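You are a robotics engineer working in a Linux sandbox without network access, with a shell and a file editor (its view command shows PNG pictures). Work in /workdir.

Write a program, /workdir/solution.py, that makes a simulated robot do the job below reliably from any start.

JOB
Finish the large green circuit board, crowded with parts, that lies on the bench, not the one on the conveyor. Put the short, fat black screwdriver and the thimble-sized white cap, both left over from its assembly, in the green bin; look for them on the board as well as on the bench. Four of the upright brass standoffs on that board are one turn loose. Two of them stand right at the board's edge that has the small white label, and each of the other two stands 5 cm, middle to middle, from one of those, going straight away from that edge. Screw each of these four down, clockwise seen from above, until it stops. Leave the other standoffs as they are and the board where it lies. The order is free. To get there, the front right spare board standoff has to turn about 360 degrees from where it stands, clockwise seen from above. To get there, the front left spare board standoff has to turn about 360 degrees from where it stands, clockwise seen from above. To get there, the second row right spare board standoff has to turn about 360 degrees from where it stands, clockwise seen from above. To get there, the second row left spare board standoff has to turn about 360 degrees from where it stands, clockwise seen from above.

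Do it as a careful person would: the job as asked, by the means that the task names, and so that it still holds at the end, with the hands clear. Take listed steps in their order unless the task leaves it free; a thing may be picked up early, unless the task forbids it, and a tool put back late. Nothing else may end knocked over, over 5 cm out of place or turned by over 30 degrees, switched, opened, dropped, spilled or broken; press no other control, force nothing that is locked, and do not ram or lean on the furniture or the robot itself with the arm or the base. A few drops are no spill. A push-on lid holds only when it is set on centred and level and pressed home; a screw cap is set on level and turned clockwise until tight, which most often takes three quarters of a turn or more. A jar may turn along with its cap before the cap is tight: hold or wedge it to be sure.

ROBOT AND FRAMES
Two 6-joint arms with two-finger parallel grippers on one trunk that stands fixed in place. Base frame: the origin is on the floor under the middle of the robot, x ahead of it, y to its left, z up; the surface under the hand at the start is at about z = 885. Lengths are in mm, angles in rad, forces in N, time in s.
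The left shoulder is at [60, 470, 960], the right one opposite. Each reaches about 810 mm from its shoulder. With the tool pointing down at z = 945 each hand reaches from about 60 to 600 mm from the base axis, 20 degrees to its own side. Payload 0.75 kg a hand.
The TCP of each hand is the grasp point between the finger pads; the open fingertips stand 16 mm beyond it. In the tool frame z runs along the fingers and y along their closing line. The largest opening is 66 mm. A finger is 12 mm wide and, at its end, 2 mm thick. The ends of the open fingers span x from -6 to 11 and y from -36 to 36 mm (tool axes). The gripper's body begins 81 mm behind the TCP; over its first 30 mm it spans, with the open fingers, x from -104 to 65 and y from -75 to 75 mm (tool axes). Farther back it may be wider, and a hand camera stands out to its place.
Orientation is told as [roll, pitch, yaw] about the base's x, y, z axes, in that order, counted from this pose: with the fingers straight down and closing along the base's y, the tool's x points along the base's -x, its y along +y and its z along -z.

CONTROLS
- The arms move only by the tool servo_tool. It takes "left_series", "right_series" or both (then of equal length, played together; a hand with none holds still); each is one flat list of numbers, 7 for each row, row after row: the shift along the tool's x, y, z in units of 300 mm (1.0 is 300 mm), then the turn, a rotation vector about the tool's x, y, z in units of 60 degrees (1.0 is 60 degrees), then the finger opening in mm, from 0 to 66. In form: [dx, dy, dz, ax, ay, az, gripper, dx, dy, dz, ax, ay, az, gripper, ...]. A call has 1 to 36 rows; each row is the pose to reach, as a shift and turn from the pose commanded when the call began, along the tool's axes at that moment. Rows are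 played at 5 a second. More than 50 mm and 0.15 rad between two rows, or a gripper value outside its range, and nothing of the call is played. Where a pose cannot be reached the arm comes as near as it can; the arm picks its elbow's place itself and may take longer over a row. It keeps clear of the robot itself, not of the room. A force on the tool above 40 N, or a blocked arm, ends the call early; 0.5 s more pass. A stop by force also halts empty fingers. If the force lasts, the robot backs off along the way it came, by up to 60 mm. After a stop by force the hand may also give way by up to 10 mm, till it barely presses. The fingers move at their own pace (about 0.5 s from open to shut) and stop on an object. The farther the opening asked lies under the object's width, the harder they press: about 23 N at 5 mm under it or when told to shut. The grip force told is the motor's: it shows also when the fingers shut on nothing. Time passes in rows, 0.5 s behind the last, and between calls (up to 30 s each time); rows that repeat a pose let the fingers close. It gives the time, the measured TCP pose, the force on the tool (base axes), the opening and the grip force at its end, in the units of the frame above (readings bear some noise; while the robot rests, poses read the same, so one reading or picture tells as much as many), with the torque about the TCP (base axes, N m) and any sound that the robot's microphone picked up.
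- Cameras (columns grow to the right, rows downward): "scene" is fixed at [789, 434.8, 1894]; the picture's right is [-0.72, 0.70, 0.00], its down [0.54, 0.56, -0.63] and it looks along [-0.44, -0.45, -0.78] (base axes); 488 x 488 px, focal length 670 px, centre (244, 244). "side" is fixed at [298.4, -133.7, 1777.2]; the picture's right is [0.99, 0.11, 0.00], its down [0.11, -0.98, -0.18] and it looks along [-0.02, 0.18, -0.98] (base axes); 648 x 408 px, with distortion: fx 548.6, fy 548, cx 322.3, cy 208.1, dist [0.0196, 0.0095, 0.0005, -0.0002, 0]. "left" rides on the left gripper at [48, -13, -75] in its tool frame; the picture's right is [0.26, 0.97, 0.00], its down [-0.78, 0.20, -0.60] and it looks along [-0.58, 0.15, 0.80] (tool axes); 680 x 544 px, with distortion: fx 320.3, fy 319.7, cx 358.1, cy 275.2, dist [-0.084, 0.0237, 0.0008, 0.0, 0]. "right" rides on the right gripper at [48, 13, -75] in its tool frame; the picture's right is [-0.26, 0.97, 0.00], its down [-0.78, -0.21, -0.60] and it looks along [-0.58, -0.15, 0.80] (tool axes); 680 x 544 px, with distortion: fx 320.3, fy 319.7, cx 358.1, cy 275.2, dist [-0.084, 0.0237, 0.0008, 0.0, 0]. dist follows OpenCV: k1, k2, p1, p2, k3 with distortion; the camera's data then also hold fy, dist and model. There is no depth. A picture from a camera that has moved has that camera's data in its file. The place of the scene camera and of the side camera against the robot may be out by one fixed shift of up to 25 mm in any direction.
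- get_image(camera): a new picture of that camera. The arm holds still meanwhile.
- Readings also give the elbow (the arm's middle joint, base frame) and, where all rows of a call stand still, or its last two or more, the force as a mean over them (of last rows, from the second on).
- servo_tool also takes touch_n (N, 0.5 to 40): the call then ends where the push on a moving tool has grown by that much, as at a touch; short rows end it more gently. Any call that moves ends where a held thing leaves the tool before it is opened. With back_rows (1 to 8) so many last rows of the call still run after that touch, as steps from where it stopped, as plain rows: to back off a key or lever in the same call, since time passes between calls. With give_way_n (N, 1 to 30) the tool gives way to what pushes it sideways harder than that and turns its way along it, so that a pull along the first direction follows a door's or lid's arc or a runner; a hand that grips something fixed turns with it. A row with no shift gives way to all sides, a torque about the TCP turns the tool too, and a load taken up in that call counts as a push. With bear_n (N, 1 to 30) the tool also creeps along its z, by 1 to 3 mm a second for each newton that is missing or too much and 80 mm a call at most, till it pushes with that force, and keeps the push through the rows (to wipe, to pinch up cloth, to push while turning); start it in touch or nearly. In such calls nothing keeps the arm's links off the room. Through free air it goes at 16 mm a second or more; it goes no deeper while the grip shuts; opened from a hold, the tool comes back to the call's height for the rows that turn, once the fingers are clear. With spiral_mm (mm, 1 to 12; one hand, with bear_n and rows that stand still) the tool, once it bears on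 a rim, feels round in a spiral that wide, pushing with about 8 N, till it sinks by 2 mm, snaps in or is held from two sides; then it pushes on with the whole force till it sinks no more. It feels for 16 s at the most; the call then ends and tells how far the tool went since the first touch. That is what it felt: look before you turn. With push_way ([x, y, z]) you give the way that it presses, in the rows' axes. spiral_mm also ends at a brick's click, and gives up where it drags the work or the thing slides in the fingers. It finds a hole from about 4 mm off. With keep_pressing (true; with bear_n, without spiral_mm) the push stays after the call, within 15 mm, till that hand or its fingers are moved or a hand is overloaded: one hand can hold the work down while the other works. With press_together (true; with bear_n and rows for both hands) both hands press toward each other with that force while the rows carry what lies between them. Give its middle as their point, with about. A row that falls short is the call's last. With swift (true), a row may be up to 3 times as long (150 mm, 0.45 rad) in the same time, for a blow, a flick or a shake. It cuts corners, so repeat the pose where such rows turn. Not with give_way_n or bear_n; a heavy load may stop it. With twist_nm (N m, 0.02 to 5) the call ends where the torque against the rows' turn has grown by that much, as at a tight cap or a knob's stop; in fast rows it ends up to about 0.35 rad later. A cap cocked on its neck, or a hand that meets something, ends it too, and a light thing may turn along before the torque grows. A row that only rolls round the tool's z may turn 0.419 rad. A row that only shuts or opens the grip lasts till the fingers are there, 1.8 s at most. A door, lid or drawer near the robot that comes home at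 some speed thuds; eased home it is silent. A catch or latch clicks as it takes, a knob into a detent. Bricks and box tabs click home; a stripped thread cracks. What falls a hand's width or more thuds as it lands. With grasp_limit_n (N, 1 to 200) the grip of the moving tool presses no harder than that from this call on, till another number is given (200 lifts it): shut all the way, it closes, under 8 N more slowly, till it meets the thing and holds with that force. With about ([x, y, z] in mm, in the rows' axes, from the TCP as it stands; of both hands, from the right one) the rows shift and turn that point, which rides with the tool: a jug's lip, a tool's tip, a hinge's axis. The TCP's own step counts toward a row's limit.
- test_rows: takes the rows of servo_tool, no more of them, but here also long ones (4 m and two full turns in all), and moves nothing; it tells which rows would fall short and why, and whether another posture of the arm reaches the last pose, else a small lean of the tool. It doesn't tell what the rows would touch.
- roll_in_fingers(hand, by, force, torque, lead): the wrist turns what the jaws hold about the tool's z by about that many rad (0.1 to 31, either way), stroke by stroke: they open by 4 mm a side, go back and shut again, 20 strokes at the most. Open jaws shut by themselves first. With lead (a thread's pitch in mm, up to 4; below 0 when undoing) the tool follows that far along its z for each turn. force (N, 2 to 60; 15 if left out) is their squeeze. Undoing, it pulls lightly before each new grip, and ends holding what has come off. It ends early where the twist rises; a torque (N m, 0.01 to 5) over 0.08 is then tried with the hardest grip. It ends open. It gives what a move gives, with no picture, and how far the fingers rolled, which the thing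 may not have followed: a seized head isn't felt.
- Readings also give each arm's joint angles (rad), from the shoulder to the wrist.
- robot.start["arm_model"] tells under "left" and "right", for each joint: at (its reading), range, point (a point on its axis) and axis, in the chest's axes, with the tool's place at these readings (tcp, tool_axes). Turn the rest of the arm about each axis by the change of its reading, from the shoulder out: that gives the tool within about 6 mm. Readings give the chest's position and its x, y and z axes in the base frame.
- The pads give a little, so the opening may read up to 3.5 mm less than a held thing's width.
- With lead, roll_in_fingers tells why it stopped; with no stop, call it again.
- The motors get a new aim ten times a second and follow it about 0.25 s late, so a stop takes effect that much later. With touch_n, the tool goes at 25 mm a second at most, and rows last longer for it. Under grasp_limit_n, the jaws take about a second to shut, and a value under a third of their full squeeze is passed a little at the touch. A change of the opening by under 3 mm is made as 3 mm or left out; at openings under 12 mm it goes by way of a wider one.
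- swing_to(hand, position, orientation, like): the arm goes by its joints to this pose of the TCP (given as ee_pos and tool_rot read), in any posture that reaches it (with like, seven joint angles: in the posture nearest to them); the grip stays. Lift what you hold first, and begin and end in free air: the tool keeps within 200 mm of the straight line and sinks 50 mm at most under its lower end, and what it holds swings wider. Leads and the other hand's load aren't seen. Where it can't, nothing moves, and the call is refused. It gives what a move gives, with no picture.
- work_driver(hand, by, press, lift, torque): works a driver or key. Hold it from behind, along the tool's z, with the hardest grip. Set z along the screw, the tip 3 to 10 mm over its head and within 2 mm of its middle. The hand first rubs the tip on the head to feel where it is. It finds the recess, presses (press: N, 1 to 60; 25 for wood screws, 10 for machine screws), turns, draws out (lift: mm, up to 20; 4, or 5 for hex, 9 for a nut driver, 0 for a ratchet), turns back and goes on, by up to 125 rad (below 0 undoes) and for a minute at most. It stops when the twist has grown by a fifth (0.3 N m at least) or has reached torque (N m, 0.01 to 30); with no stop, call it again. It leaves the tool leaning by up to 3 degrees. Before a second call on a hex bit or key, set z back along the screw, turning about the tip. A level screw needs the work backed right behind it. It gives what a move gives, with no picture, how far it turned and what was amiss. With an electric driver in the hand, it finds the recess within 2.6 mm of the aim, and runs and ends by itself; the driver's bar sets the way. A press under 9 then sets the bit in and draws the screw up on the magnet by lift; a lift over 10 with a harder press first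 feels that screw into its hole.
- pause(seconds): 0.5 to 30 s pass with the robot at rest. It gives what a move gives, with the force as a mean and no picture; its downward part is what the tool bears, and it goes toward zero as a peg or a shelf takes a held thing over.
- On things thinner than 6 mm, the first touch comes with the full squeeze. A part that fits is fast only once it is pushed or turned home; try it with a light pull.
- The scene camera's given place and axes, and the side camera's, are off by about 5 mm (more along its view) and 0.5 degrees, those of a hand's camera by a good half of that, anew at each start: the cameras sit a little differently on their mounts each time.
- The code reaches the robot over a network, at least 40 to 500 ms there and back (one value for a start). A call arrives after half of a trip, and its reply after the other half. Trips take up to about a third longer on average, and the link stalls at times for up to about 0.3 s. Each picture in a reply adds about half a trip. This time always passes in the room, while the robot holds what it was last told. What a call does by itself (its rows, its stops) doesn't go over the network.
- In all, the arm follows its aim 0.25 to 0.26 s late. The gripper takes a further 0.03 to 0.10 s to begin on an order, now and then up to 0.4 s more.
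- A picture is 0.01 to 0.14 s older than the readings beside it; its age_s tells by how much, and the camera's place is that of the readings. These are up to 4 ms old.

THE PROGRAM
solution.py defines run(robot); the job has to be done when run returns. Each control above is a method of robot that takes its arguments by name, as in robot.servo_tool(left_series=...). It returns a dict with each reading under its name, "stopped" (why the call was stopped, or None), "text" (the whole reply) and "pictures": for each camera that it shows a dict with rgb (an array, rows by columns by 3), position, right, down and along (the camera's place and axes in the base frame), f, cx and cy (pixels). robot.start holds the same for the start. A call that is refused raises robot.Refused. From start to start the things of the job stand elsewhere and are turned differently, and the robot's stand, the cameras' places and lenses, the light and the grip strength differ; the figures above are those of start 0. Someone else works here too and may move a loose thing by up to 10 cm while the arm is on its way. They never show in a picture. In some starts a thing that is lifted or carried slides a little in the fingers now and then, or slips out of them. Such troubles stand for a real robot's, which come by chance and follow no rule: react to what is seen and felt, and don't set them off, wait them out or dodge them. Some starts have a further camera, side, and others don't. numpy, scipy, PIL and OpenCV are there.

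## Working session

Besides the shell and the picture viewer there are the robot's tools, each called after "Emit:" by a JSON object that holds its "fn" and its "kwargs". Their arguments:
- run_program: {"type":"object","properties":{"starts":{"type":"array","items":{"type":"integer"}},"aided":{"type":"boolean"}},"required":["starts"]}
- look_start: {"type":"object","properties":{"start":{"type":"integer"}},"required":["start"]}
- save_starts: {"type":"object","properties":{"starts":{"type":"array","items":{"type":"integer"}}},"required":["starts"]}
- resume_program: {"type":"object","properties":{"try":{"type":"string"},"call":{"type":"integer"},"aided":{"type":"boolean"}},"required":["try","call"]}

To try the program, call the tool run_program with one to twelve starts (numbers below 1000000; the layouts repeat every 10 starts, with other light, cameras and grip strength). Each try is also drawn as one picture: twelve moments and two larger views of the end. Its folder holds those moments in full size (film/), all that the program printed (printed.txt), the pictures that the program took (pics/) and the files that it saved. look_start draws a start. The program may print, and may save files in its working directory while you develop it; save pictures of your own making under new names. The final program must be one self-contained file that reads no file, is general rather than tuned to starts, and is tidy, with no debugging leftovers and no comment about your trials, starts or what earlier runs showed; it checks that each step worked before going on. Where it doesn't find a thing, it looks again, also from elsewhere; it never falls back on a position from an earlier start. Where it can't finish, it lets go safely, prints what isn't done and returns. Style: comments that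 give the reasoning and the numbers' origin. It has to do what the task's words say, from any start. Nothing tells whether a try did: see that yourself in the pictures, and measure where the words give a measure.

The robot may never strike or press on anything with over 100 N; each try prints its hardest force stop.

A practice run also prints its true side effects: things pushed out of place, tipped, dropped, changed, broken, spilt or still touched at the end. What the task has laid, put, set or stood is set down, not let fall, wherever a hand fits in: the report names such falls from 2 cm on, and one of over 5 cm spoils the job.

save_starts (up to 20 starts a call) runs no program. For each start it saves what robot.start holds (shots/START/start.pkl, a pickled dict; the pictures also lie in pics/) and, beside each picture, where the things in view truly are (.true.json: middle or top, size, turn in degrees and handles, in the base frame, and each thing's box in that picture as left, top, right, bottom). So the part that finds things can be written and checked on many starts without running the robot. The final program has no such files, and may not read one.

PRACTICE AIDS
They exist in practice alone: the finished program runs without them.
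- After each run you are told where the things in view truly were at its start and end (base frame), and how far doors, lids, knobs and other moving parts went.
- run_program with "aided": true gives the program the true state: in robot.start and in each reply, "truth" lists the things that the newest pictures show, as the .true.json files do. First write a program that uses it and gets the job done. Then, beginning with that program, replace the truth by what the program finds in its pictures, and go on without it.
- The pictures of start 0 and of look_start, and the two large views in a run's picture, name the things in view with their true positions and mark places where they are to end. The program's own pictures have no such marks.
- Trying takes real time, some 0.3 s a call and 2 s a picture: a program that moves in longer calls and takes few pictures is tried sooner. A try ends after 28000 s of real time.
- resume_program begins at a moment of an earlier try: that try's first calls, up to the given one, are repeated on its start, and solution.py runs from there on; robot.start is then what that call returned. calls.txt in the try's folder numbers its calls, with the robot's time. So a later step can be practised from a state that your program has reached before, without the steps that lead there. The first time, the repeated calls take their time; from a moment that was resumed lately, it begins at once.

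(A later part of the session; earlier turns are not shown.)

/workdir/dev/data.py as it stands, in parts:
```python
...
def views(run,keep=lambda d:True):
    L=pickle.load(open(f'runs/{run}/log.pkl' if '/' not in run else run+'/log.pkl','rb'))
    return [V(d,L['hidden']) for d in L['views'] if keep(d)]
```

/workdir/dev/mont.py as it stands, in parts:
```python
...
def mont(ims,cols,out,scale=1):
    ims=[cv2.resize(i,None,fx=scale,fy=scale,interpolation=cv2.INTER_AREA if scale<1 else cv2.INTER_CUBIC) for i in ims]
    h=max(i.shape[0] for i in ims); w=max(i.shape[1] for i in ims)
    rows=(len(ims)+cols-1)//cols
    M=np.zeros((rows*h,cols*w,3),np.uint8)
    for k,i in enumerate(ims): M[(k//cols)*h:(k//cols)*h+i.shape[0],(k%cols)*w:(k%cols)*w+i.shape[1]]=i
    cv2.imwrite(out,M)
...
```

```bash
cd /workdir; cat src/e_plan.py src/f_job.py
```

```text
def hand_points(width):
    points = [[x, side * y, TIP - back]
              for back in (0, 6, 12, 20, 30, 42, 60)
              for x in (-1.7 - 0.15 * back, 3.3, 8.3 + 0.2 * back)
              for y in (width / 2, width / 2 + 1.5 + 0.43 * back) for side in (-1, 1)]
    points += [[x, y, -81] for x in np.linspace(-104, 65, 8) for y in np.linspace(-75, 75, 7)]
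    points += [[x, y, -70] for x in (35, 62) for y in (-30, 0, 30)]
    return np.array(points)


def boxes_at(place, boxes):
    return [[*place.world([(u0 + u1) / 2, (v0 + v1) / 2, 0])[:2], place.yaw, (u1 - u0) / 2, (v1 - v0) / 2, BENCH + top]
            for u0, u1, v0, v1, top in boxes]


def clearance(points, boxes):
    x, y, yaw, half_u, half_v, top = np.transpose(boxes)
    offset = ((points[:, :1] - x) + 1j * (points[:, 1:2] - y)) * np.exp(-1j * yaw)
    beyond = np.stack([np.abs(offset.real) - half_u, np.abs(offset.imag) - half_v, points[:, 2:] - top], -1)
    return (norm(np.maximum(beyond, 0)) + np.minimum(beyond.max(-1), 0)).min()


PITCHES = np.radians(np.arange(0, 41, 4))
BANKS = np.radians([0, -7, 7, -14, 14])


class Grip:
    def __init__(self, thing, place, R):
        self.thing, self.R = thing, R
        self.pad = np.array([3.3, 0.0, TIP - thing.bite])
        self.body = (place.world(thing.balls[:, :3]) - place.world(thing.hold)) @ R + self.pad
        self.axis, self.up = heading(place.yaw) @ R, UP @ R

    def tilt(self, R):
        if self.thing.round:
            return np.arccos(np.clip((R @ self.up)[..., 2], -1, 1))
        return np.abs(np.arcsin((R @ self.axis)[..., 2]))


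def attitudes(yaws, banks=BANKS):
    angles = np.array(list(itertools.product(yaws, banks, PITCHES)))
    return angles, Rotation.from_euler("ZXY", angles * [1, 1, -1]).as_matrix() @ DOWN


def choose(arm, costs, positions, turns, points, boxes, room):
    costs = costs + 0.015 * np.maximum(arm.stretch(positions, turns) - (REACH - 25), 0)
    best = None
    for i in np.argsort(costs):
        if best and costs[i] >= best[0]:
            break
        p, R = positions[i], turns[i]
        if arm.stretch(p, R) > REACH - 5:
            continue
        lift = arm.within_reach(p + 50 * UP, R) - p
        gap = min(clearance(points @ R.T + p + share * lift, boxes) for share in (0, 0.3, 0.6))
        cost = costs[i] + 0.05 * max(0.0, room - gap)
        if gap > -3 and not (best and cost >= best[0]):
            q = arm.joints_for(p, R)
            if q is not None and abs(q[5]) < 2.8:
                best = cost, p, R
    return best


def plan_grasp(arm, thing, place, floor, boxes, room=10.0):
    yaws = np.radians(np.arange(0, 360, 15)) if thing.round else [place.yaw, place.yaw + np.pi]
    angles, turns = attitudes(yaws, BANKS[:1] if thing.round else BANKS)
    hold = place.world(thing.hold) + floor * UP
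    positions = hold - turns @ [3.3, 0.0, TIP - thing.bite]
    tips = hand_points(thing.opening)[:12]
    positions[:, 2] += np.maximum(floor + 1.5 - (positions[:, 2] + (turns[:, 2] @ tips.T).min(1)), 0)
    out = hold - arm.shoulder()
    costs = angles[:, 2] + 2 * np.abs(angles[:, 1]) + 0.1 * (1 - np.cos(angles[:, 0] - np.arctan2(out[1], out[0])))
    return choose(arm, costs, positions, turns, hand_points(thing.opening), boxes, room)


def plan_release(arm, grip, spot, yaws, floor, boxes, middle=False):
    thing = grip.thing
    angles, turns = attitudes(yaws, BANKS[:1] if thing.round else BANKS)
    anchor = (grip.body[0] + grip.body[-1]) / 2 if middle else grip.pad
    positions = np.append(spot[:2], 0) - turns @ anchor
    lowest = np.minimum((turns[:, 2] @ grip.body.T - thing.balls[:, 3]).min(1),
                        (turns[:, 2] @ hand_points(thing.opening)[:12].T).min(1))
    positions[:, 2] = floor + 1.0 - lowest
    tilt = grip.tilt(turns)
    costs = 0.5 * angles[:, 2] + 2 * np.abs(angles[:, 1]) + tilt + 10 * (tilt > 0.4)
    return choose(arm, costs, positions, turns, np.vstack([hand_points(thing.opening), grip.body]), boxes, 12.0)


LOOSE = {"front right": (0, 90), "second row right": (2, 90), "front left": (1, 75), "second row left": (3, -100)}
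STROKE = np.radians(60)
GRIP_HEIGHT = 11.0
CARRY = BIN_RIM + 12.0


class Job:
    def __init__(self, robot):
        self.left, self.right = self.arms = Arm(robot, "left"), Arm(robot, "right")
        self.board = self.bin = None
        self.places, self.views = {}, []

    # ---- looking

    def nearest(self, point):
        return min(self.arms, key=lambda arm: norm(point[:2] - arm.shoulder()[:2]))

    def other(self, arm):
        return self.left if arm is self.right else self.right

    def look(self, arm):
        self.views.append(arm.look())
        return self.views[-1]

    def look_at(self, arm, point, distance, roll=0.0, lean=0.0):
        self.other(arm).park()
        p, R = arm.vantage(np.append(point[:2], BENCH + 20), distance, roll, lean)
        arm.travel(p, R)
        if arm.grip != OPEN:
            arm.fingers(OPEN)
        return self.look(arm)

    def sweep(self, arms):
        for roll, distance in ((0.0, 230), (0.9, 170)):
            for arm in arms:
                for x, y in ((330, 220), (330, 60), (470, 80), (470, 250), (360, 400)):
                    yield self.look_at(arm, np.array([x, y * arm.outward]), distance, roll * arm.outward)

    def find_board(self):
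        starts = [arm.start_view for arm in self.arms]
        for view in itertools.chain(starts, self.sweep(self.arms)):
            match = recognise_board(view)
            if match:
                self.board = match[0]
                return
        raise Trouble("the circuit board was not found")

    def calibrate(self, arm):
        views, side = [], arm.outward
        stations = [((-40, 0), 170, 0.0, 0.2), ((-50, 0), 140, 1.0, 0.1), ((-60, -30), 110, -0.7, 0.0),
                    ((-40, 200), 190, 0.6, 0.0), ((0, 20), 120, 0.3, 0.6),
                    ((-70, 40), 200, -0.4, 0.0), ((0, 60), 200, 1.3, 0.3), ((-90, 0), 130, 0.4, 0.3)]
        for (u, v), distance, roll, lean in stations:
            view = self.look_at(arm, self.board.world([u, v * side, 0]), distance, roll * side, lean)
            views.append(view)
            tops = standoff_tops(self.board)
            if arm.sightings:
                which, pixels = pair_up(view, tops, find_rings(view, self.board.xy, 160), 6.0)
            else:
                _, which, pixels = recognise_board(view) or (None, [], None)
            if len(which):
                arm.sightings.append((view, tops[which], pixels))
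                arm.calibrate()
            if len(views) < 5 or not arm.sightings:
                continue
            arm.find_fingers(views)
            arm.sightings = [(view, points[miss < 2.5], pixels[miss < 2.5])
                             for (view, points, pixels), miss in zip(arm.sightings, arm.calibrate())]
            counts = [len(miss) for miss in arm.calibrate()]
            if sum(count >= 3 for count in counts) >= 3 and sum(counts) >= 15:
                for view in self.views:
                    view.arm.place_camera(view)
                return
        raise Trouble(f"the {arm.side} hand's camera could not be calibrated on the board")

    def refind_board(self, arm):
        for roll in (0.0, 0.8, -0.6):
            view = self.look_at(arm, self.board.world([-50, 0, 0]), 160, roll * arm.outward, 0.15)
            match = recognise_board(view)
            fit = match and follow_board(view, match[0])
            if fit:
                self.board = fit[0]
                return
        raise Trouble("the circuit board was lost from sight")

    # ---- standoffs

    def sight_standoff(self, arm, index):
        view = self.look(arm)
        fit = follow_board(view, self.board, index)
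        if fit is None:
            raise Trouble("the standoff is not where it should be")
        self.board, top = fit
        return view, top

    def straddle(self, arm, index, yaw):
        top = standoff_tops(self.board)[index]
        out = top - arm.shoulder()
        R = attitude(self.board.yaw + yaw)
        while arm.stretch(top + GRIP_HEIGHT * UP, R) > REACH - 12:
            R = turn(0.01 * np.cross(out, UP) / norm(out[:2])) @ R
        while arm.joints_for(top, R) is None and R[2, 2] < -0.99:
            R = R @ turn([0, 0, 0.05])
        arm.travel(top - 45 * R[:, 2], R)
        arm.fingers(14.0)
        for height in (27.0, GRIP_HEIGHT):
            arm.ease_down(top - height * R[:, 2], R)
            view, top = self.sight_standoff(arm, index)
        return view, top, R

    def screw_down(self, name):
        index, yaw = LOOSE[name]
        arm = self.nearest(standoff_tops(self.board)[index])
        self.other(arm).park()
        view, top, R = self.straddle(arm, index, np.radians(yaw) + STROKE / 2)
        log = []
        for stroke in [60, 60, 30, 60, 45, 30, 30, 30, 30, 30, 30]:
            stroke = np.radians(stroke)
            goal = top - GRIP_HEIGHT * R[:, 2]
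            off = arm.pose()[0] - goal
            if norm(off[:2]) > 1.8 or not -1.5 < off[2] < 2.0:
                off = arm.ease_down(goal, R)
            before = arm.fingers(0.0, 15.0)
            stopped = arm.roll(stroke)
            after = arm.opening()
            arm.fingers(14.0)
            arm.roll(turn_vector(arm.pose(arm.aim)[1].T @ R)[2])
            view, top = self.sight_standoff(arm, index)
            log.append('%.0f(%.1f %.1f)' % (view.truth[name].get('now'), after, off[2]))
        print(name, *log, view.truth['spare circuit board']['centre'])
        arm.rise(top[2] + 45)

    # ---- loose things

    def floor(self, place):
        point = np.append(place.xy, 0)
        if self.in_bin(point):
            return BIN_FLOOR
        return BENCH + (2.0 if np.all(np.abs(self.board.local(point)[:2]) < BOARD_HALF) else 0.0)

    def in_bin(self, points):
        return self.bin is not None and bool(np.all(np.abs(self.bin.local(points)[..., :2]) < BIN_FLOOR_HALF + 3))

    def obstacles(self, but):
        boxes = boxes_at(self.board, BOARD_PARTS) + boxes_at(self.bin, BIN_WALLS)
        for thing, place in self.places.items():
            if thing is not but:
                boxes += boxes_at(place, thing.box())
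        return boxes

    def search(self, spot, last, distance):
        def leads():
            if last is not None:
                yield last
            seen = [found for found in (spot(view, self) for view in self.views[::-1][:12]) if found]
            yield from sorted(seen, key=lambda found: -found.score)
            for view in self.sweep(self.arms[::-1]):
                yield spot(view, self)

        tried = []
        for lead in leads():
            if lead is None or sum(norm(lead.xy - xy) < 25 for xy in tried) >= 2:
                continue
            arm = self.nearest(lead.xy)
            roll = 0.8 * arm.outward * any(norm(lead.xy - xy) < 25 for xy in tried)
            tried.append(lead.xy)
            found = spot(self.look_at(arm, lead.xy, distance, roll), self)
            if found:
                return found
        return None

    def find_bin(self):
        self.bin = self.search(spot_bin, self.bin, 210)
        if self.bin is None:
            raise Trouble("the green bin was not found")

    def find(self, thing):
        place = self.search(thing.spot, self.places.pop(thing, None), 120)
        if place is None:
            raise Trouble(f"the {thing.name} was not found")
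        self.places[thing] = place
        return place

    def grasp_for(self, arm, thing):
        place = self.places[thing]
        return plan_grasp(arm, thing, place, self.floor(place), self.obstacles(thing))

    def holds(self, arm, thing):
        return thing.width[0] < arm.opening() < thing.width[1]

    def pick(self, arm, thing):
        self.other(arm).park()
        for _ in range(4):
            plan = self.grasp_for(arm, thing)
            if plan is None:
                raise Trouble(f"the {thing.name} is out of the {arm.side} hand's reach")
            _, p, R = plan
            arm.travel(arm.within_reach(p + 75 * UP, R), R)
            if arm.grip != OPEN:
                arm.fingers(OPEN)
            arm.move(arm.within_reach(p + 45 * UP, R), R)
            expected, place = self.places[thing], thing.spot(self.look(arm), self)
            if place is None:
                raise Trouble(f"the {thing.name} is no longer where it was")
            self.places[thing] = place
            if norm(place.xy - expected.xy) < 8 and (thing.round or np.cos(place.yaw - expected.yaw) > 0.95):
                break
        else:
            raise Trouble(f"the {thing.name} does not keep its place")
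        _, p, R = self.grasp_for(arm, thing) or plan
        arm.fingers(thing.opening)
        arm.move(arm.within_reach(p + 36 * UP, R), R)
        off = arm.ease_down(p, R)
        arm.fingers(0.0, thing.force)
        print('picked', thing.name, p, off, arm.opening())
        if not self.holds(arm, thing):
            raise Trouble(f"the fingers missed the {thing.name}")
        return Grip(thing, place, R)

    def carry_height(self, grip, R):
        return CARRY - min((grip.body @ R[2] - grip.thing.balls[:, 3]).min(), -TIP)

    def carry(self, arm, grip, p, R):
        z = max(self.carry_height(grip, R), self.carry_height(grip, arm.pose()[1]))
        arm.rise(z)
        arm.move(arm.within_reach(np.append(p[:2], z), R), R, step=15.0)
        if not self.holds(arm, grip.thing):
            raise Trouble(f"the {grip.thing.name} slipped out of the fingers")

    def set_down(self, arm, grip, p, R):
        off = arm.ease_down(p, R, 2.0)
        print('set', p, off, arm.opening())
        axis = R @ grip.axis
        self.places[grip.thing] = Place(p + R @ grip.pad, np.arctan2(axis[1], axis[0]))
        arm.fingers(min(arm.opening() + 12, OPEN))
        arm.rise(BIN_RIM + 35)

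    def release_in_bin(self, arm, grip):
        thing, boxes, plans = grip.thing, self.obstacles(grip.thing), []
        for along in ((-48, 48) if thing.round else (-14, 0, 14)):
            spot = self.bin.world([along, 0, 0])
            yaws = self.bin.yaw + np.arange(0, 2 * np.pi, np.pi / 6 if thing.round else np.pi)
            plans.append(plan_release(arm, grip, spot, yaws, BIN_FLOOR, boxes, middle=True))
        plan = min(filter(None, plans), key=lambda plan: plan[0], default=None)
        if plan is None:
            raise Trouble(f"there is no room for the {thing.name} in the bin")
        return plan[1:]

    def to_bin(self, arm, grip):
        p, R = self.release_in_bin(arm, grip)
        self.carry(arm, grip, p, R)
        seen = spot_bin(self.look(arm), self)
        self.set_down(arm, grip, p, R)

    def free_bench(self, points):
        free = np.zeros(points.shape[:2], bool)
        for view in self.views:
            colour = sample(view.image, view.project(points))
            free |= (colour.min(2) > 0.6) & (colour.min(2) > 0.82 * colour.max(2))
        return free

    def relay_spot(self, giver, grip):
        thing, taker, boxes = grip.thing, self.other(giver), self.obstacles(grip.thing)
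        step, points = 4.0, grid([400, 0], 300, 4.0, BENCH)
        room = step * cv2.distanceTransform(self.free_bench(points).astype(np.uint8), cv2.DIST_L2, 3)
        options = []
        for spot in points[::3, ::3][room[::3, ::3] > 28]:
            far = [norm((spot - arm.shoulder())[:2]) for arm in (giver, taker)]
            if far[0] < 705 and far[1] < 650:
                options.append((max(far[0] - 540, 0) + max(far[1] - 540, 0), spot))
        best = None
        for _, spot in sorted(options, key=lambda option: option[0])[:80]:
            out = spot - giver.shoulder()
            for yaw in np.arctan2(out[1], out[0]) + np.radians([0, -25, 25, -50, 50]):
                plan = plan_release(giver, grip, spot, [yaw], BENCH, boxes)
                if plan is None or (best and plan[0] >= best[0]):
                    continue
                cost, p, R = plan
                axis = R @ grip.axis
                place = Place(spot, np.arctan2(axis[1], axis[0]))
                cells = np.round((place.world(thing.balls[:, :3])[:, :2] - points[0, 0, :2]) / step).astype(int)
                margin = (room[tuple(np.clip(cells, 0, len(room) - 1).T)] - thing.balls[:, 3]).min()
                take = plan_grasp(taker, thing, place, BENCH, boxes, 25.0) if margin > 8 else None
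                if take:
                    cost += take[0] + 0.02 * max(25 - margin, 0)
                    if best is None or cost < best[0]:
                        best = cost, p, R
        print('relay', best and (best[0], best[1], np.degrees(Rotation.from_matrix(best[2] @ DOWN).as_euler('ZXY'))))
        if best is None:
            raise Trouble(f"there is no free spot to pass the {thing.name} on")
        return best[1:]

    def stow(self, thing):
        for _ in range(4):
            self.find_bin()
            place = self.find(thing)
            if self.in_bin(place.world(thing.balls[:, :3])):
                return
            arm = self.nearest(self.bin.xy)
            plan = self.grasp_for(arm, thing)
            print(thing.name, 'direct', plan and plan[0])
            if plan:
                self.to_bin(arm, self.pick(arm, thing))
            else:
                arm = self.other(arm)
                grip = self.pick(arm, thing)
                p, R = self.relay_spot(arm, grip)
                self.carry(arm, grip, p, R)
                self.set_down(arm, grip, p, R)


def run(robot):
    job = Job(robot)
    for arm in job.arms:
        arm.wake()
    job.find_board()
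    for arm in job.arms:
        job.calibrate(arm)
    for name in LOOSE:
        job.screw_down(name)
    for thing in (CAP, SCREWDRIVER):
        job.stow(thing)
    for arm in job.arms:
        arm.park()
```

```bash
cd /workdir; cat dev/hook.py dev/data.py dev/mont.py dev/t18.py
```

```text
# ---------------- dev hook: logs views, truth
import pickle, sys, time, traceback
np.set_printoptions(precision=1,suppress=True,linewidth=200)
LOG=[]; TRUE={}; JOB=[None]; USE_TRUTH=set()
def tm(rep): return {t['name'].replace(' spare board standoff',''):t for t in rep.get('truth',[]) if 'centre' in t}
class Spy:
    def __init__(s,r): s.r=r; s.start=r.start; s.Refused=r.Refused; s.n=0; TRUE.update(tm(r.start))
    def __getattr__(s,k):
        def f(**kw):
            rep=getattr(s.r,k)(**kw); s.n+=1
            if rep.get('stopped'): print('   STOP call',s.n,rep['stopped'][:110])
            if k=='get_image': s.last=rep
            return rep
        return f
def to_world(t,job,truth):
    b=truth['spare circuit board']; B=Place(b['centre'],np.radians(b['yaw']+90)); W=job.board
    yaw=np.radians(t.get('yaw',0))-B.yaw+W.yaw; p=W.world(B.local(t['centre']))
    if t['name']=='stubby screwdriver': p=p-26*heading(yaw)
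    pl=Place(p,yaw,1); pl.z=p[2]; pl.tilt=t.get('tilt'); return pl
NAMES=dict(cap='white dust cap',screwdriver='stubby screwdriver',bin='green pass bin')
_look=Job.look
def look(self,arm):
    v=_look(self,arm); rep=arm.robot.last; now=tm(rep)
    for n in NAMES.values():
        if n in now and n in TRUE and norm(np.subtract(now[n]['centre'],TRUE[n]['centre']))>2.5: print('   moved',n,TRUE[n]['centre'],'->',now[n]['centre'],'yaw',now[n].get('yaw'),'tilt',now[n].get('tilt'))
    TRUE.update(now); v.truth=dict(TRUE); v.now=now; v.pic=rep['pictures'][arm.side]; v.grip=arm.opening(); v.why=[f.name for f in traceback.extract_stack()[-5:-1]]; v.n=arm.robot.n
    v.board=self.board; v.bin=self.bin; JOB[0]=self; LOG.append(v); return v
Job.look=look
def wrap(kind,f):
    def g(view,job,*a,**k):
        got=f(view,job,*a,**k); n=NAMES[kind]
        t=to_world(view.truth[n],job,view.truth) if n in view.truth else None
        if kind in USE_TRUTH: return t if n in view.now else None
        if t and got:
            d=got.xy-t.xy; a=0 if kind=='cap' else np.degrees(got.yaw-t.yaw); a=(a+90)%180-90 if kind=='bin' else (a+180)%360-180
            if norm(d)>4 or abs(a)>7: print('   ERR',kind,view.n,view.why[-2:],d,'%.0f'%a,'score %.2f'%got.score)
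        elif t and view is job.views[-1] and 'calibrate' not in view.why: print('   none',kind,view.n,view.why[-2:])
        return got
    return g
CAP.spot=wrap('cap',spot_cap); SCREWDRIVER.spot=wrap('screwdriver',spot_screwdriver); spot_bin=wrap('bin',spot_bin)
_cal=Job.calibrate
def cal(self,arm):
    _cal(self,arm); m=arm.calibrate(); print('cal',arm.side,[len(x) for x in m],'max %.1f'%max(x.max(initial=0) for x in m),np.degrees(arm.errors[:6]),arm.errors[6:12])
Job.calibrate=cal
_run=run
def run(robot):
    try: _run(Spy(robot))
    finally:
        job=JOB[0]; out=[]
        for v in LOG:
            v.arm.place_camera(v); T={}
            for k,n in NAMES.items():
                if n in v.truth and v.board is not None:
                    class J: board=v.board
                    t=to_world(v.truth[n],J,v.truth); T[k]=(t.xy,t.yaw,t.z,t.tilt,n in v.now)
            out.append(dict(pic=v.pic,R=v.R,c=v.c,side=v.arm.side,q=v.q,pose=v.arm.pose(v.q),grip=v.grip,why=v.why,n=v.n,T=T,truth=v.truth,board=v.board and (v.board.xy,v.board.yaw),bin=v.bin and (v.bin.xy,v.bin.yaw)))
        pickle.dump(dict(views=out,hidden={a.side:a.hidden for a in job.arms}),open('log.pkl','wb')); print('cpu %.0f'%time.process_time())
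import pickle,glob,json,numpy as np
def frames(pattern='runs/004_start*'):
    for d in sorted(glob.glob(pattern)):
        for tag,cam,rep in pickle.load(open(d+'/log.pkl','rb')):
            if tag=='start' or cam not in('left','right'): continue
            yield d.split('start')[-1],tag,cam,rep['pictures'][cam],rep['state'],tmap(rep['truth'])
def tmap(tr): return {t['name'].replace(' spare board standoff',''):t for t in tr if 'centre' in t}
def starts(r=range(20)):
    for s in r:
        d=pickle.load(open(f'shots/{s}/start.pkl','rb')); th=[]
        for f in glob.glob(f'shots/{s}/pics/*.true.json'): th+=json.load(open(f))['things']
        for cam in ('left','right'): yield str(s),'start',cam,d['pictures'][cam],d,tmap(th)
BOARD_AT={0:(430,100),1:(380,150),2:(430,100),3:(380,50),4:(430,150),5:(380,150),6:(380,100),7:(430,100),8:(430,50),9:(380,50)}
import lib
class V(lib.View):
    def __init__(s,d,hidden):
        lib.View.__init__(s,d['pic']); s.__dict__.update({k:v for k,v in d.items() if k!='pic'})
        class A: pass
        s.arm=A(); s.arm.hidden=hidden[d['side']]; s.arm.side=d['side']
        s.board=d['board'] and lib.Place(*d['board']); s.bin=d['bin'] and lib.Place(*d['bin'])
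def views(run,keep=lambda d:True):
    L=pickle.load(open(f'runs/{run}/log.pkl' if '/' not in run else run+'/log.pkl','rb'))
    return [V(d,L['hidden']) for d in L['views'] if keep(d)]
import sys,cv2,numpy as np
def mont(ims,cols,out,scale=1):
    ims=[cv2.resize(i,None,fx=scale,fy=scale,interpolation=cv2.INTER_AREA if scale<1 else cv2.INTER_CUBIC) for i in ims]
    h=max(i.shape[0] for i in ims); w=max(i.shape[1] for i in ims)
    rows=(len(ims)+cols-1)//cols
    M=np.zeros((rows*h,cols*w,3),np.uint8)
    for k,i in enumerate(ims): M[(k//cols)*h:(k//cols)*h+i.shape[0],(k%cols)*w:(k%cols)*w+i.shape[1]]=i
    cv2.imwrite(out,M)
if __name__=='__main__':
    mont([cv2.imread(f) for f in sys.argv[4:]],int(sys.argv[2]),sys.argv[1],float(sys.argv[3]))
import sys; sys.path.insert(0,'dev')
from data import *; from lib import *; from mont import mont
np.set_printoptions(precision=2,suppress=True,linewidth=200)
N=['front right','front left','second row right','second row left']
def skin(view,top,shifts):
    ang=np.arange(36)*np.pi/18
    ring=np.array([[r*np.cos(a),r*np.sin(a),0] for r in (2.4,2.8,3.2,3.6) for a in ang])
    return sample(cv2.GaussianBlur(view.image[...,:2].mean(2),(0,0),.6),view.project(top+shifts[:,None]+ring),cv2.INTER_CUBIC).reshape(len(shifts),4,36),ang
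def body(view,top,shifts):
    side=np.cross(UP,view.c-top); side/=norm(side); fw=np.cross(side,UP)
    t=np.arange(-3.9,4,.3); pts=np.array([a*side+3*fw-z*UP for a in t for z in np.arange(1.5,12,1.)])
    return np.stack([sample(view.image[...,c].copy(),view.project(top+shifts[:,None]+pts),cv2.INTER_CUBIC).reshape(len(shifts),len(t),-1).mean(2) for c in (0,1)],1)
def centre(view,top):
    g=grid([0,0],1.2,.1,0).reshape(-1,3); ang=np.arange(16)*np.pi/8
    L=cv2.GaussianBlur(view.image[...,:2].mean(2),(0,0),.7)
    c=lambda r:sample(L,view.project(top+g[:,None]+r*np.c_[np.cos(ang),np.sin(ang),0*ang]),cv2.INTER_CUBIC)
    return top+g[(np.log(np.maximum(c(2.1),.02)).mean(1)-np.log(np.maximum(c(1.0),.02)).mean(1)).argmax()]
res=[]
for run in ('010_start1','010_start2','010_start3','010_start4','010_start5','010_start8'):
  prev=None
  for v in views(run,lambda d:'sight_standoff' in d['why']):
    p,R=v.pose; tops=standoff_tops(v.board); k=norm(tops[:,:2]-p[:2]).argmin()
    f=follow_board(v,v.board,k)
    if f is None or p[2]>STANDOFF_TOP+15: prev=None; continue
    top=centre(v,np.append(v.on_plane(v.project(f[1]),STANDOFF_TOP)[0,:2],STANDOFF_TOP))
    s,ang=skin(v,top,np.zeros((1,3))); h=(np.log(np.maximum(s[0],.03))*np.exp(6j*ang)).mean(1); now=v.truth[N[k]]['now']
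    b=body(v,top,np.zeros((1,3)))[0]; b=np.diff(np.log(np.maximum(b,.03)),axis=1).ravel()
    if prev and prev[0]==k:
        d=now-prev[1]; rho=(h*prev[2].conj()).sum().real/norm(h)/norm(prev[2]); rb=b@prev[3]/norm(b)/norm(prev[3])
        res.append((run[-1],k,d,rho,rb,norm(h),s.mean()))
    prev=k,now,h,b
for lo,hi in ((-1,1),(27,33)):
    r=[x for x in res if lo<=x[2]<=hi]; print(lo,hi,len(r)); print(' rho',np.sort([x[3] for x in r])); print(' body',np.sort([x[4] for x in r]))
```

```bash
cd /workdir; cat > dev/u1.py <<'E'
import sys; sys.path.insert(0,'dev')
from data import *; from lib import *; from mont import mont
ims=[]
for run in ('009_start0','010_start1','010_start4','010_start5'):
    vs=views(run,lambda d:'sight_standoff' not in d['why'])
    print(run,[(v.n,v.side[0],v.why[-2][:6]) for v in vs])
vs=views('010_start4',lambda d:'sight_standoff' not in d['why'] and 'calibrate' not in d['why'])
mont([v.rgb.astype(np.uint8)[...,::-1] for v in vs],4,'v/a.png',0.6)
E
python dev/u1.py
```

```text
009_start0 [(4, 'l', 'calibr'), (6, 'l', 'calibr'), (8, 'l', 'calibr'), (10, 'l', 'calibr'), (12, 'l', 'calibr'), (15, 'r', 'calibr'), (17, 'r', 'calibr'), (19, 'r', 'calibr'), (21, 'r', 'calibr'), (23, 'r', 'calibr'), (315, 'r', 'search'), (317, 'r', 'search'), (320, 'r', 'stow'), (331, 'r', 'stow'), (341, 'r', 'search'), (343, 'r', 'search'), (345, 'r', 'search'), (349, 'l', 'search'), (352, 'l', 'stow'), (372, 'r', 'search'), (374, 'r', 'search'), (377, 'r', 'stow'), (390, 'r', 'stow'), (400, 'r', 'search'), (402, 'r', 'search')]
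010_start1 [(4, 'l', 'calibr'), (6, 'l', 'calibr'), (8, 'l', 'calibr'), (10, 'l', 'calibr'), (12, 'l', 'calibr'), (15, 'r', 'calibr'), (17, 'r', 'calibr'), (19, 'r', 'calibr'), (21, 'r', 'calibr'), (23, 'r', 'calibr'), (333, 'r', 'search'), (337, 'l', 'search'), (341, 'r', 'stow'), (345, 'r', 'stow'), (355, 'r', 'stow'), (365, 'r', 'search'), (367, 'r', 'search'), (369, 'r', 'search'), (372, 'l', 'search'), (375, 'l', 'stow'), (400, 'r', 'search'), (402, 'r', 'search'), (405, 'r', 'stow'), (415, 'r', 'stow'), (426, 'r', 'search'), (428, 'r', 'search')]
010_start4 [(4, 'l', 'calibr'), (6, 'l', 'calibr'), (8, 'l', 'calibr'), (10, 'l', 'calibr'), (12, 'l', 'calibr'), (15, 'r', 'calibr'), (17, 'r', 'calibr'), (19, 'r', 'calibr'), (21, 'r', 'calibr'), (23, 'r', 'calibr'), (338, 'r', 'sweep'), (340, 'r', 'search'), (344, 'l', 'search'), (348, 'r', 'stow'), (360, 'r', 'stow'), (370, 'r', 'search'), (372, 'r', 'search'), (374, 'r', 'search'), (377, 'l', 'search'), (380, 'l', 'stow'), (405, 'r', 'search'), (407, 'r', 'search'), (410, 'r', 'stow'), (423, 'r', 'stow'), (433, 'r', 'search'), (435, 'r', 'search')]
010_start5 [(4, 'l', 'calibr'), (6, 'l', 'calibr'), (8, 'l', 'calibr'), (10, 'l', 'calibr'), (12, 'l', 'calibr'), (15, 'r', 'calibr'), (17, 'r', 'calibr'), (19, 'r', 'calibr'), (21, 'r', 'calibr'), (23, 'r', 'calibr'), (333, 'r', 'search'), (335, 'r', 'search'), (338, 'r', 'stow'), (350, 'r', 'stow'), (360, 'r', 'search'), (362, 'r', 'search'), (364, 'r', 'search'), (368, 'l', 'search'), (371, 'l', 'stow'), (396, 'r', 'search'), (398, 'r', 'search'), (401, 'r', 'stow'), (414, 'r', 'stow'), (424, 'r', 'search'), (426, 'r', 'search')]
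```

View /workdir/v/a.png

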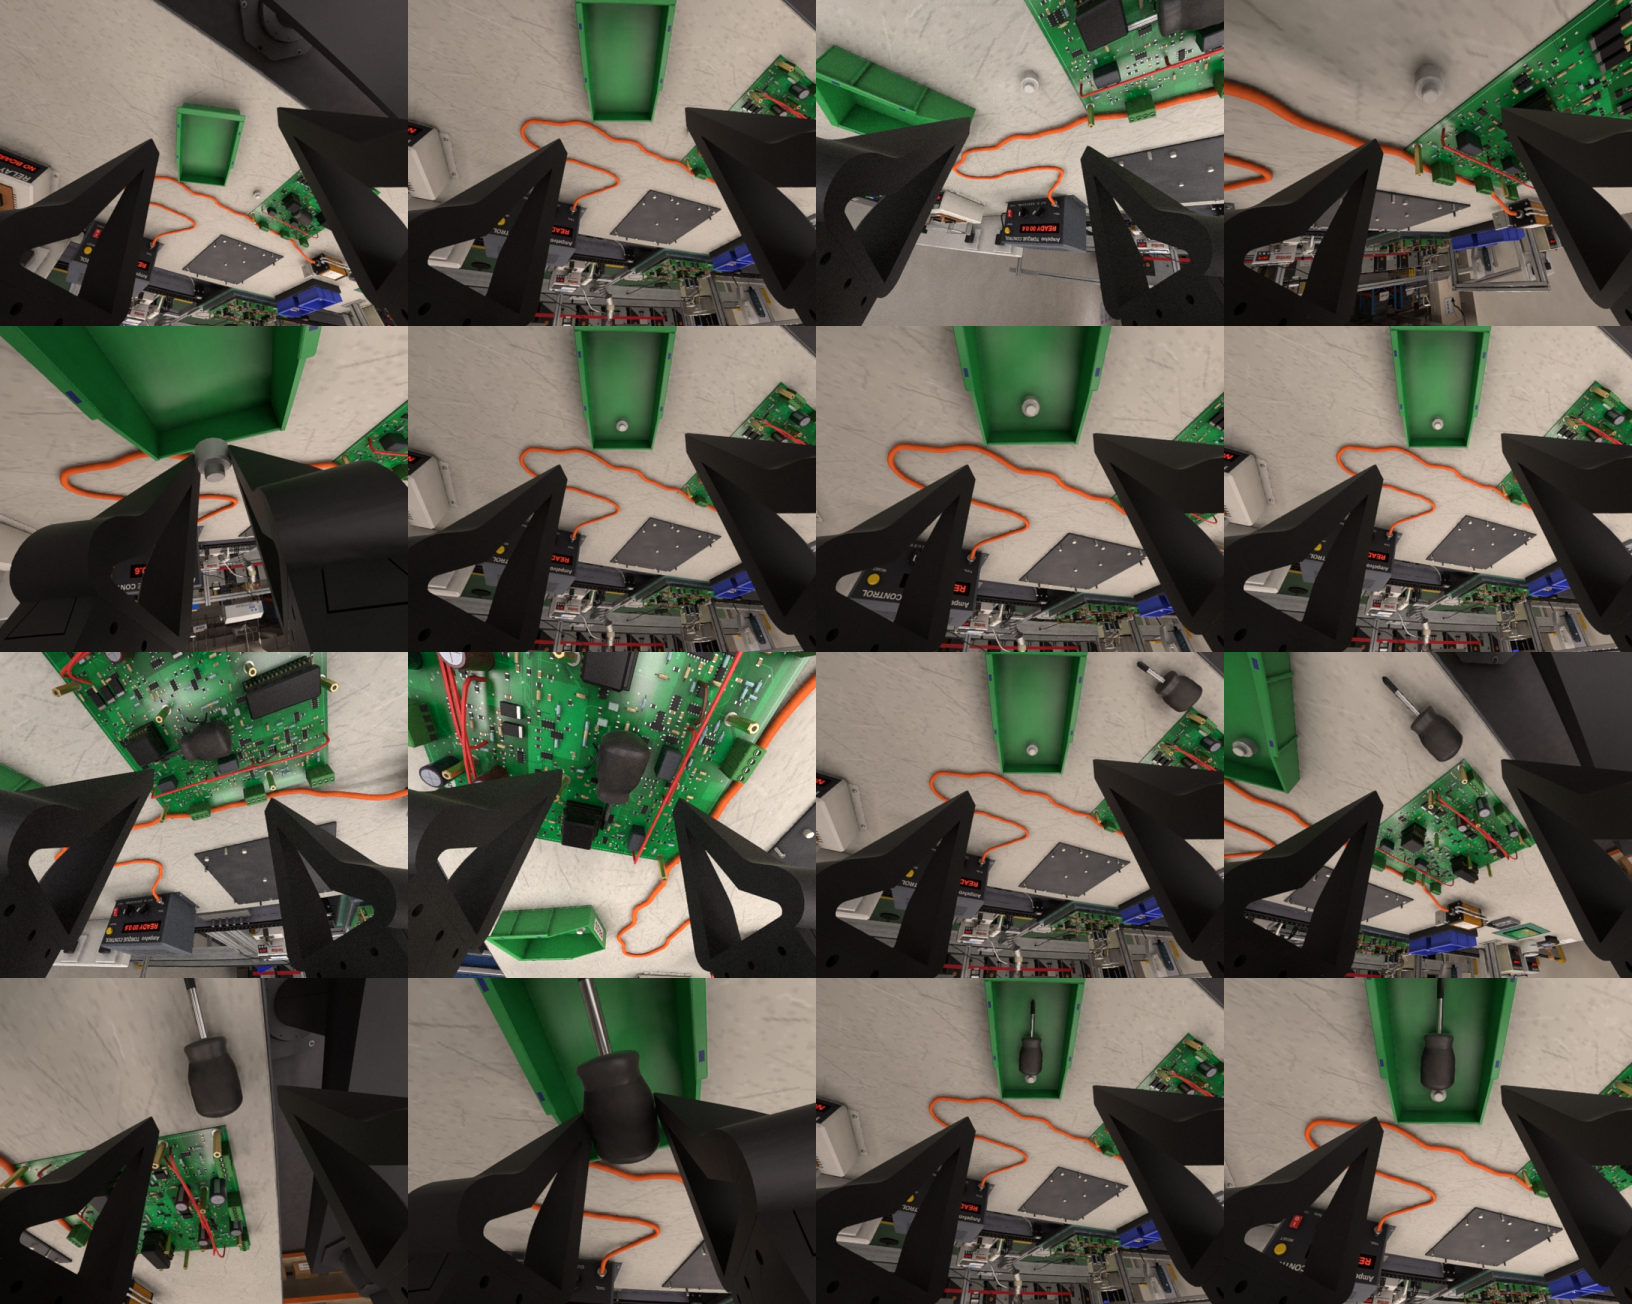

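```bash
cd /workdir; ls runs/010_start8; head -c 1500 runs/010_start8/calls.txt; echo; cat runs/010_start8/printed.txt | cut -c1-260 | head -40; cat runs/010_start4/printed.txt | cut -c1-260; tail -3 runs/010_start4/calls.txt | cut -c1-300
```

```text
calls.txt
film
film.png
log.pkl
pics
printed.txt
solution.py
1 2.2 s swing_to
2 3.7 s swing_to
3 7.5 s servo_tool
4 7.6 s get_image
5 11.8 s servo_tool
6 11.9 s get_image
7 17.4 s servo_tool
8 17.6 s get_image
9 23.0 s servo_tool
10 23.2 s get_image
11 26.2 s servo_tool
12 26.3 s get_image
13 30.1 s servo_tool
14 33.7 s servo_tool
15 33.8 s get_image
16 37.9 s servo_tool
17 38.0 s get_image
18 43.5 s servo_tool
19 43.6 s get_image
20 48.9 s servo_tool
21 49.0 s get_image
22 51.9 s servo_tool
23 52.0 s get_image
24 57.3 s servo_tool
25 58.3 s servo_tool
26 59.8 s servo_tool
27 60.8 s servo_tool
28 62.0 s servo_tool
29 63.1 s servo_tool
30 64.1 s servo_tool
31 64.9 s servo_tool
32 65.0 s get_image
33 66.2 s servo_tool
34 67.2 s servo_tool
35 68.3 s servo_tool
36 69.3 s servo_tool
37 70.1 s servo_tool
38 70.2 s get_image
39 71.7 s servo_tool
40 73.9 s servo_tool
41 75.1 s servo_tool
42 77.3 s servo_tool
43 77.5 s get_image
44 79.1 s servo_tool
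45 81.3 s servo_tool
46 82.4 s servo_tool
47 84.6 s servo_tool
48 84.7 s get_image
49 86.3 s servo_tool
50 87.7 s servo_tool
51 89.0 s servo_tool
52 90.4 s servo_tool
53 90.5 s get_image
54 91.7 s servo_tool
55 92.8 s servo_tool
56 93.8 s servo_tool
57 94.6 s servo_tool
58 96.0 s servo_tool
59 98.4 s servo_tool
60 99.6 s servo_tool
61 101.8 s servo_tool
62 102.0 s get_image
63 103.2 s servo_tool
64 104.2 s servo_tool
65 105.2 s servo_tool
66 106.3 s servo_tool
67 107.1 s servo_tool
68 108.5 s servo_tool
69 110.4 s servo_tool
70 111.4 s servo_tool
71 113.2 s servo_tool
72 113.3 s get_image
73 115.0 s
cal left [10, 7, 5, 5, 7] max 1.1 [-3.7  0.2 -0.  -4.2  3.  -3.6] [-40.7 -54.6  -0.7  -2.7   4.5   0.2]
cal right [7, 8, 6, 5, 5] max 0.6 [4.2 0.1 0.  1.8 2.  0.9] [ 34.7 -51.1   1.1  -1.8   1.3   5.5]
front right 1140(6.7 0.6) 1200(6.5 0.8) 1229(6.2 0.6) 1289(6.2 0.8) 1334(6.7 -0.1) 1363(6.5 0.7) 1393(6.7 1.3) 1423(6.5 1.4) 1440(6.5 1.4) 1440(6.5 1.6) 1440(6.2 1.7) [432.0, 50.0, 902.0]
   STOP call 157 stopped in row 3 (right hand): the held thing left the tool; the commanded pose is now the measured one
   moved stubby screwdriver [463.0, 20.0, 903.0] -> [463.0, 23.0, 903.0] yaw -89.0 tilt 0
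   STOP call 179 stopped in row 1 (right hand): the held thing left the tool; the commanded pose is now the measured one
second row right 1139(6.7 0.4) 1198(6.7 0.3) 1228(6.7 -0.5) 1287(6.7 0.1) 1331(6.7 1.0) 1361(6.5 1.1) 1355(0.0 -1.9) 1355(0.5 5.6) 1361(0.0 4.4) 1390(6.7 2.9) 1390(0.0 7.4) [435.0, 55.0, 902.0]
   STOP call 238 stopped in row 5 (left hand): the held thing left the tool; the commanded pose is now the measured one
   STOP call 282 stopped in row 4 (left hand): the held thing left the tool; the commanded pose is now the measured one
   STOP call 294 stopped in row 1 (left hand): the held thing left the tool; the commanded pose is now the measured one
   STOP call 306 stopped in row 3 (left hand): the held thing left the tool; the commanded pose is now the measured one
cpu 11
Traceback (most recent call last):
  File "solution.py", line 977, in run
    try: _run(Spy(robot))
         ~~~~^^^^^^^^^^^^
  File "solution.py", line 924, in run
    job.screw_down(name)
    ~~~~~~~~~~~~~~^^^^^^
  File "solution.py", line 732, in screw_down
    view, top = self.sight_standoff(arm, index)
                ~~~~~~~~~~~~~~~~~~~^^^^^^^^^^^^
  File "solution.py", line 696, in sight_standoff
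    raise Trouble("the standoff is not where it should be")
<run_path>.Trouble: the standoff is not where it should be
cal left [10, 7, 4, 4, 8] max 0.8 [-4.8  0.3 -0.4 -0.5 -0.1 -4.7] [-24.7 -21.8   0.1   6.5   0.4  -4.4]
cal right [9, 9, 4, 5] max 1.4 [ 4.6  0.1 -0.  -1.3  1.3  6.8] [ 57.1 -13.9  -1.8  -1.   -0.1   0.6]
front right 1140(6.2 -0.5) 1199(6.2 -0.2) 1229(6.2 0.1) 1288(6.2 0.7) 1333(6.2 1.4) 1362(6.2 1.4) 1391(6.2 1.3) 1421(6.2 1.9) 1440(6.2 -0.3) 1440(6.2 -0.7) 1440(6.2 0.0) [430.0, 149.0, 902.0]
second row right 1139(6.2 -0.3) 1199(6.2 0.8) 1229(6.2 1.5) 1289(6.6 1.9) 1334(6.2 1.5) 1363(6.2 1.8) 1393(6.2 1.5) 1423(6.2 0.5) 1440(6.2 0.7) 1440(6.2 -2.1) 1440(6.2 -0.8) [434.0, 152.0, 902.0]
front left 1140(6.6 0.6) 1200(6.6 0.9) 1229(6.6 1.5) 1289(6.6 1.8) 1333(6.6 -0.0) 1363(6.6 0.4) 1392(6.2 0.9) 1422(6.2 1.2) 1440(6.6 -0.3) 1440(6.6 0.6) 1440(6.6 0.8) [440.0, 153.0, 902.0]
second row left 1138(6.6 -0.6) 1198(6.6 -0.1) 1226(6.6 0.2) 1286(6.6 0.4) 1330(6.6 0.6) 1360(6.6 1.1) 1389(6.2 1.4) 1419(6.2 1.6) 1440(6.2 1.7) 1440(6.2 1.7) 1440(6.2 1.7) [442.0, 153.0, 902.0]
cap direct 0.4894035794738009
picked cap [492.9  17.4 905. ] [-0.9 -0.8 -2. ] 17.2
   moved white dust cap [478.0, 4.0, 894.0] -> [469.0, -142.0, 952.0] yaw -107.0 tilt 0
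set [ 494.9 -129.1  909. ] [-0.1 -0.4  0.6] 17.2
   moved white dust cap [469.0, -142.0, 952.0] -> [470.0, -143.0, 897.0] yaw -107.0 tilt 0
screwdriver direct None
picked screwdriver [476.2 158.8 915. ] [ 1.3 -0.4  2.7] 34.3
relay (np.float64(0.12293024259999273), array([328.5,  -3.3, 914. ]), array([-81.8,   0. ,   0. ]))
set [328.5  -3.3 914. ] [0.8 0.  2.2] 34.3
   moved stubby screwdriver [471.0, 122.0, 903.0] -> [312.0, -27.0, 901.0] yaw -89.0 tilt 0
screwdriver direct 0.012853362908548072
picked screwdriver [327.8   3.4 913. ] [ 0.7 -0.6 -1.5] 34.7
   moved stubby screwdriver [312.0, -27.0, 901.0] -> [421.0, -163.0, 958.0] yaw -156.0 tilt 1
set [ 472.9 -140.8  917. ] [ 0.8 -1.1 -0.1] 34.7
   moved white dust cap [470.0, -143.0, 897.0] -> [473.0, -142.0, 897.0] yaw -107.0 tilt 0
   moved stubby screwdriver [421.0, -163.0, 958.0] -> [421.0, -165.0, 904.0] yaw -157.0 tilt 0
cpu 16
434 596.0 s servo_tool
435 596.2 s get_image
436 599.5 s servo_tool
```

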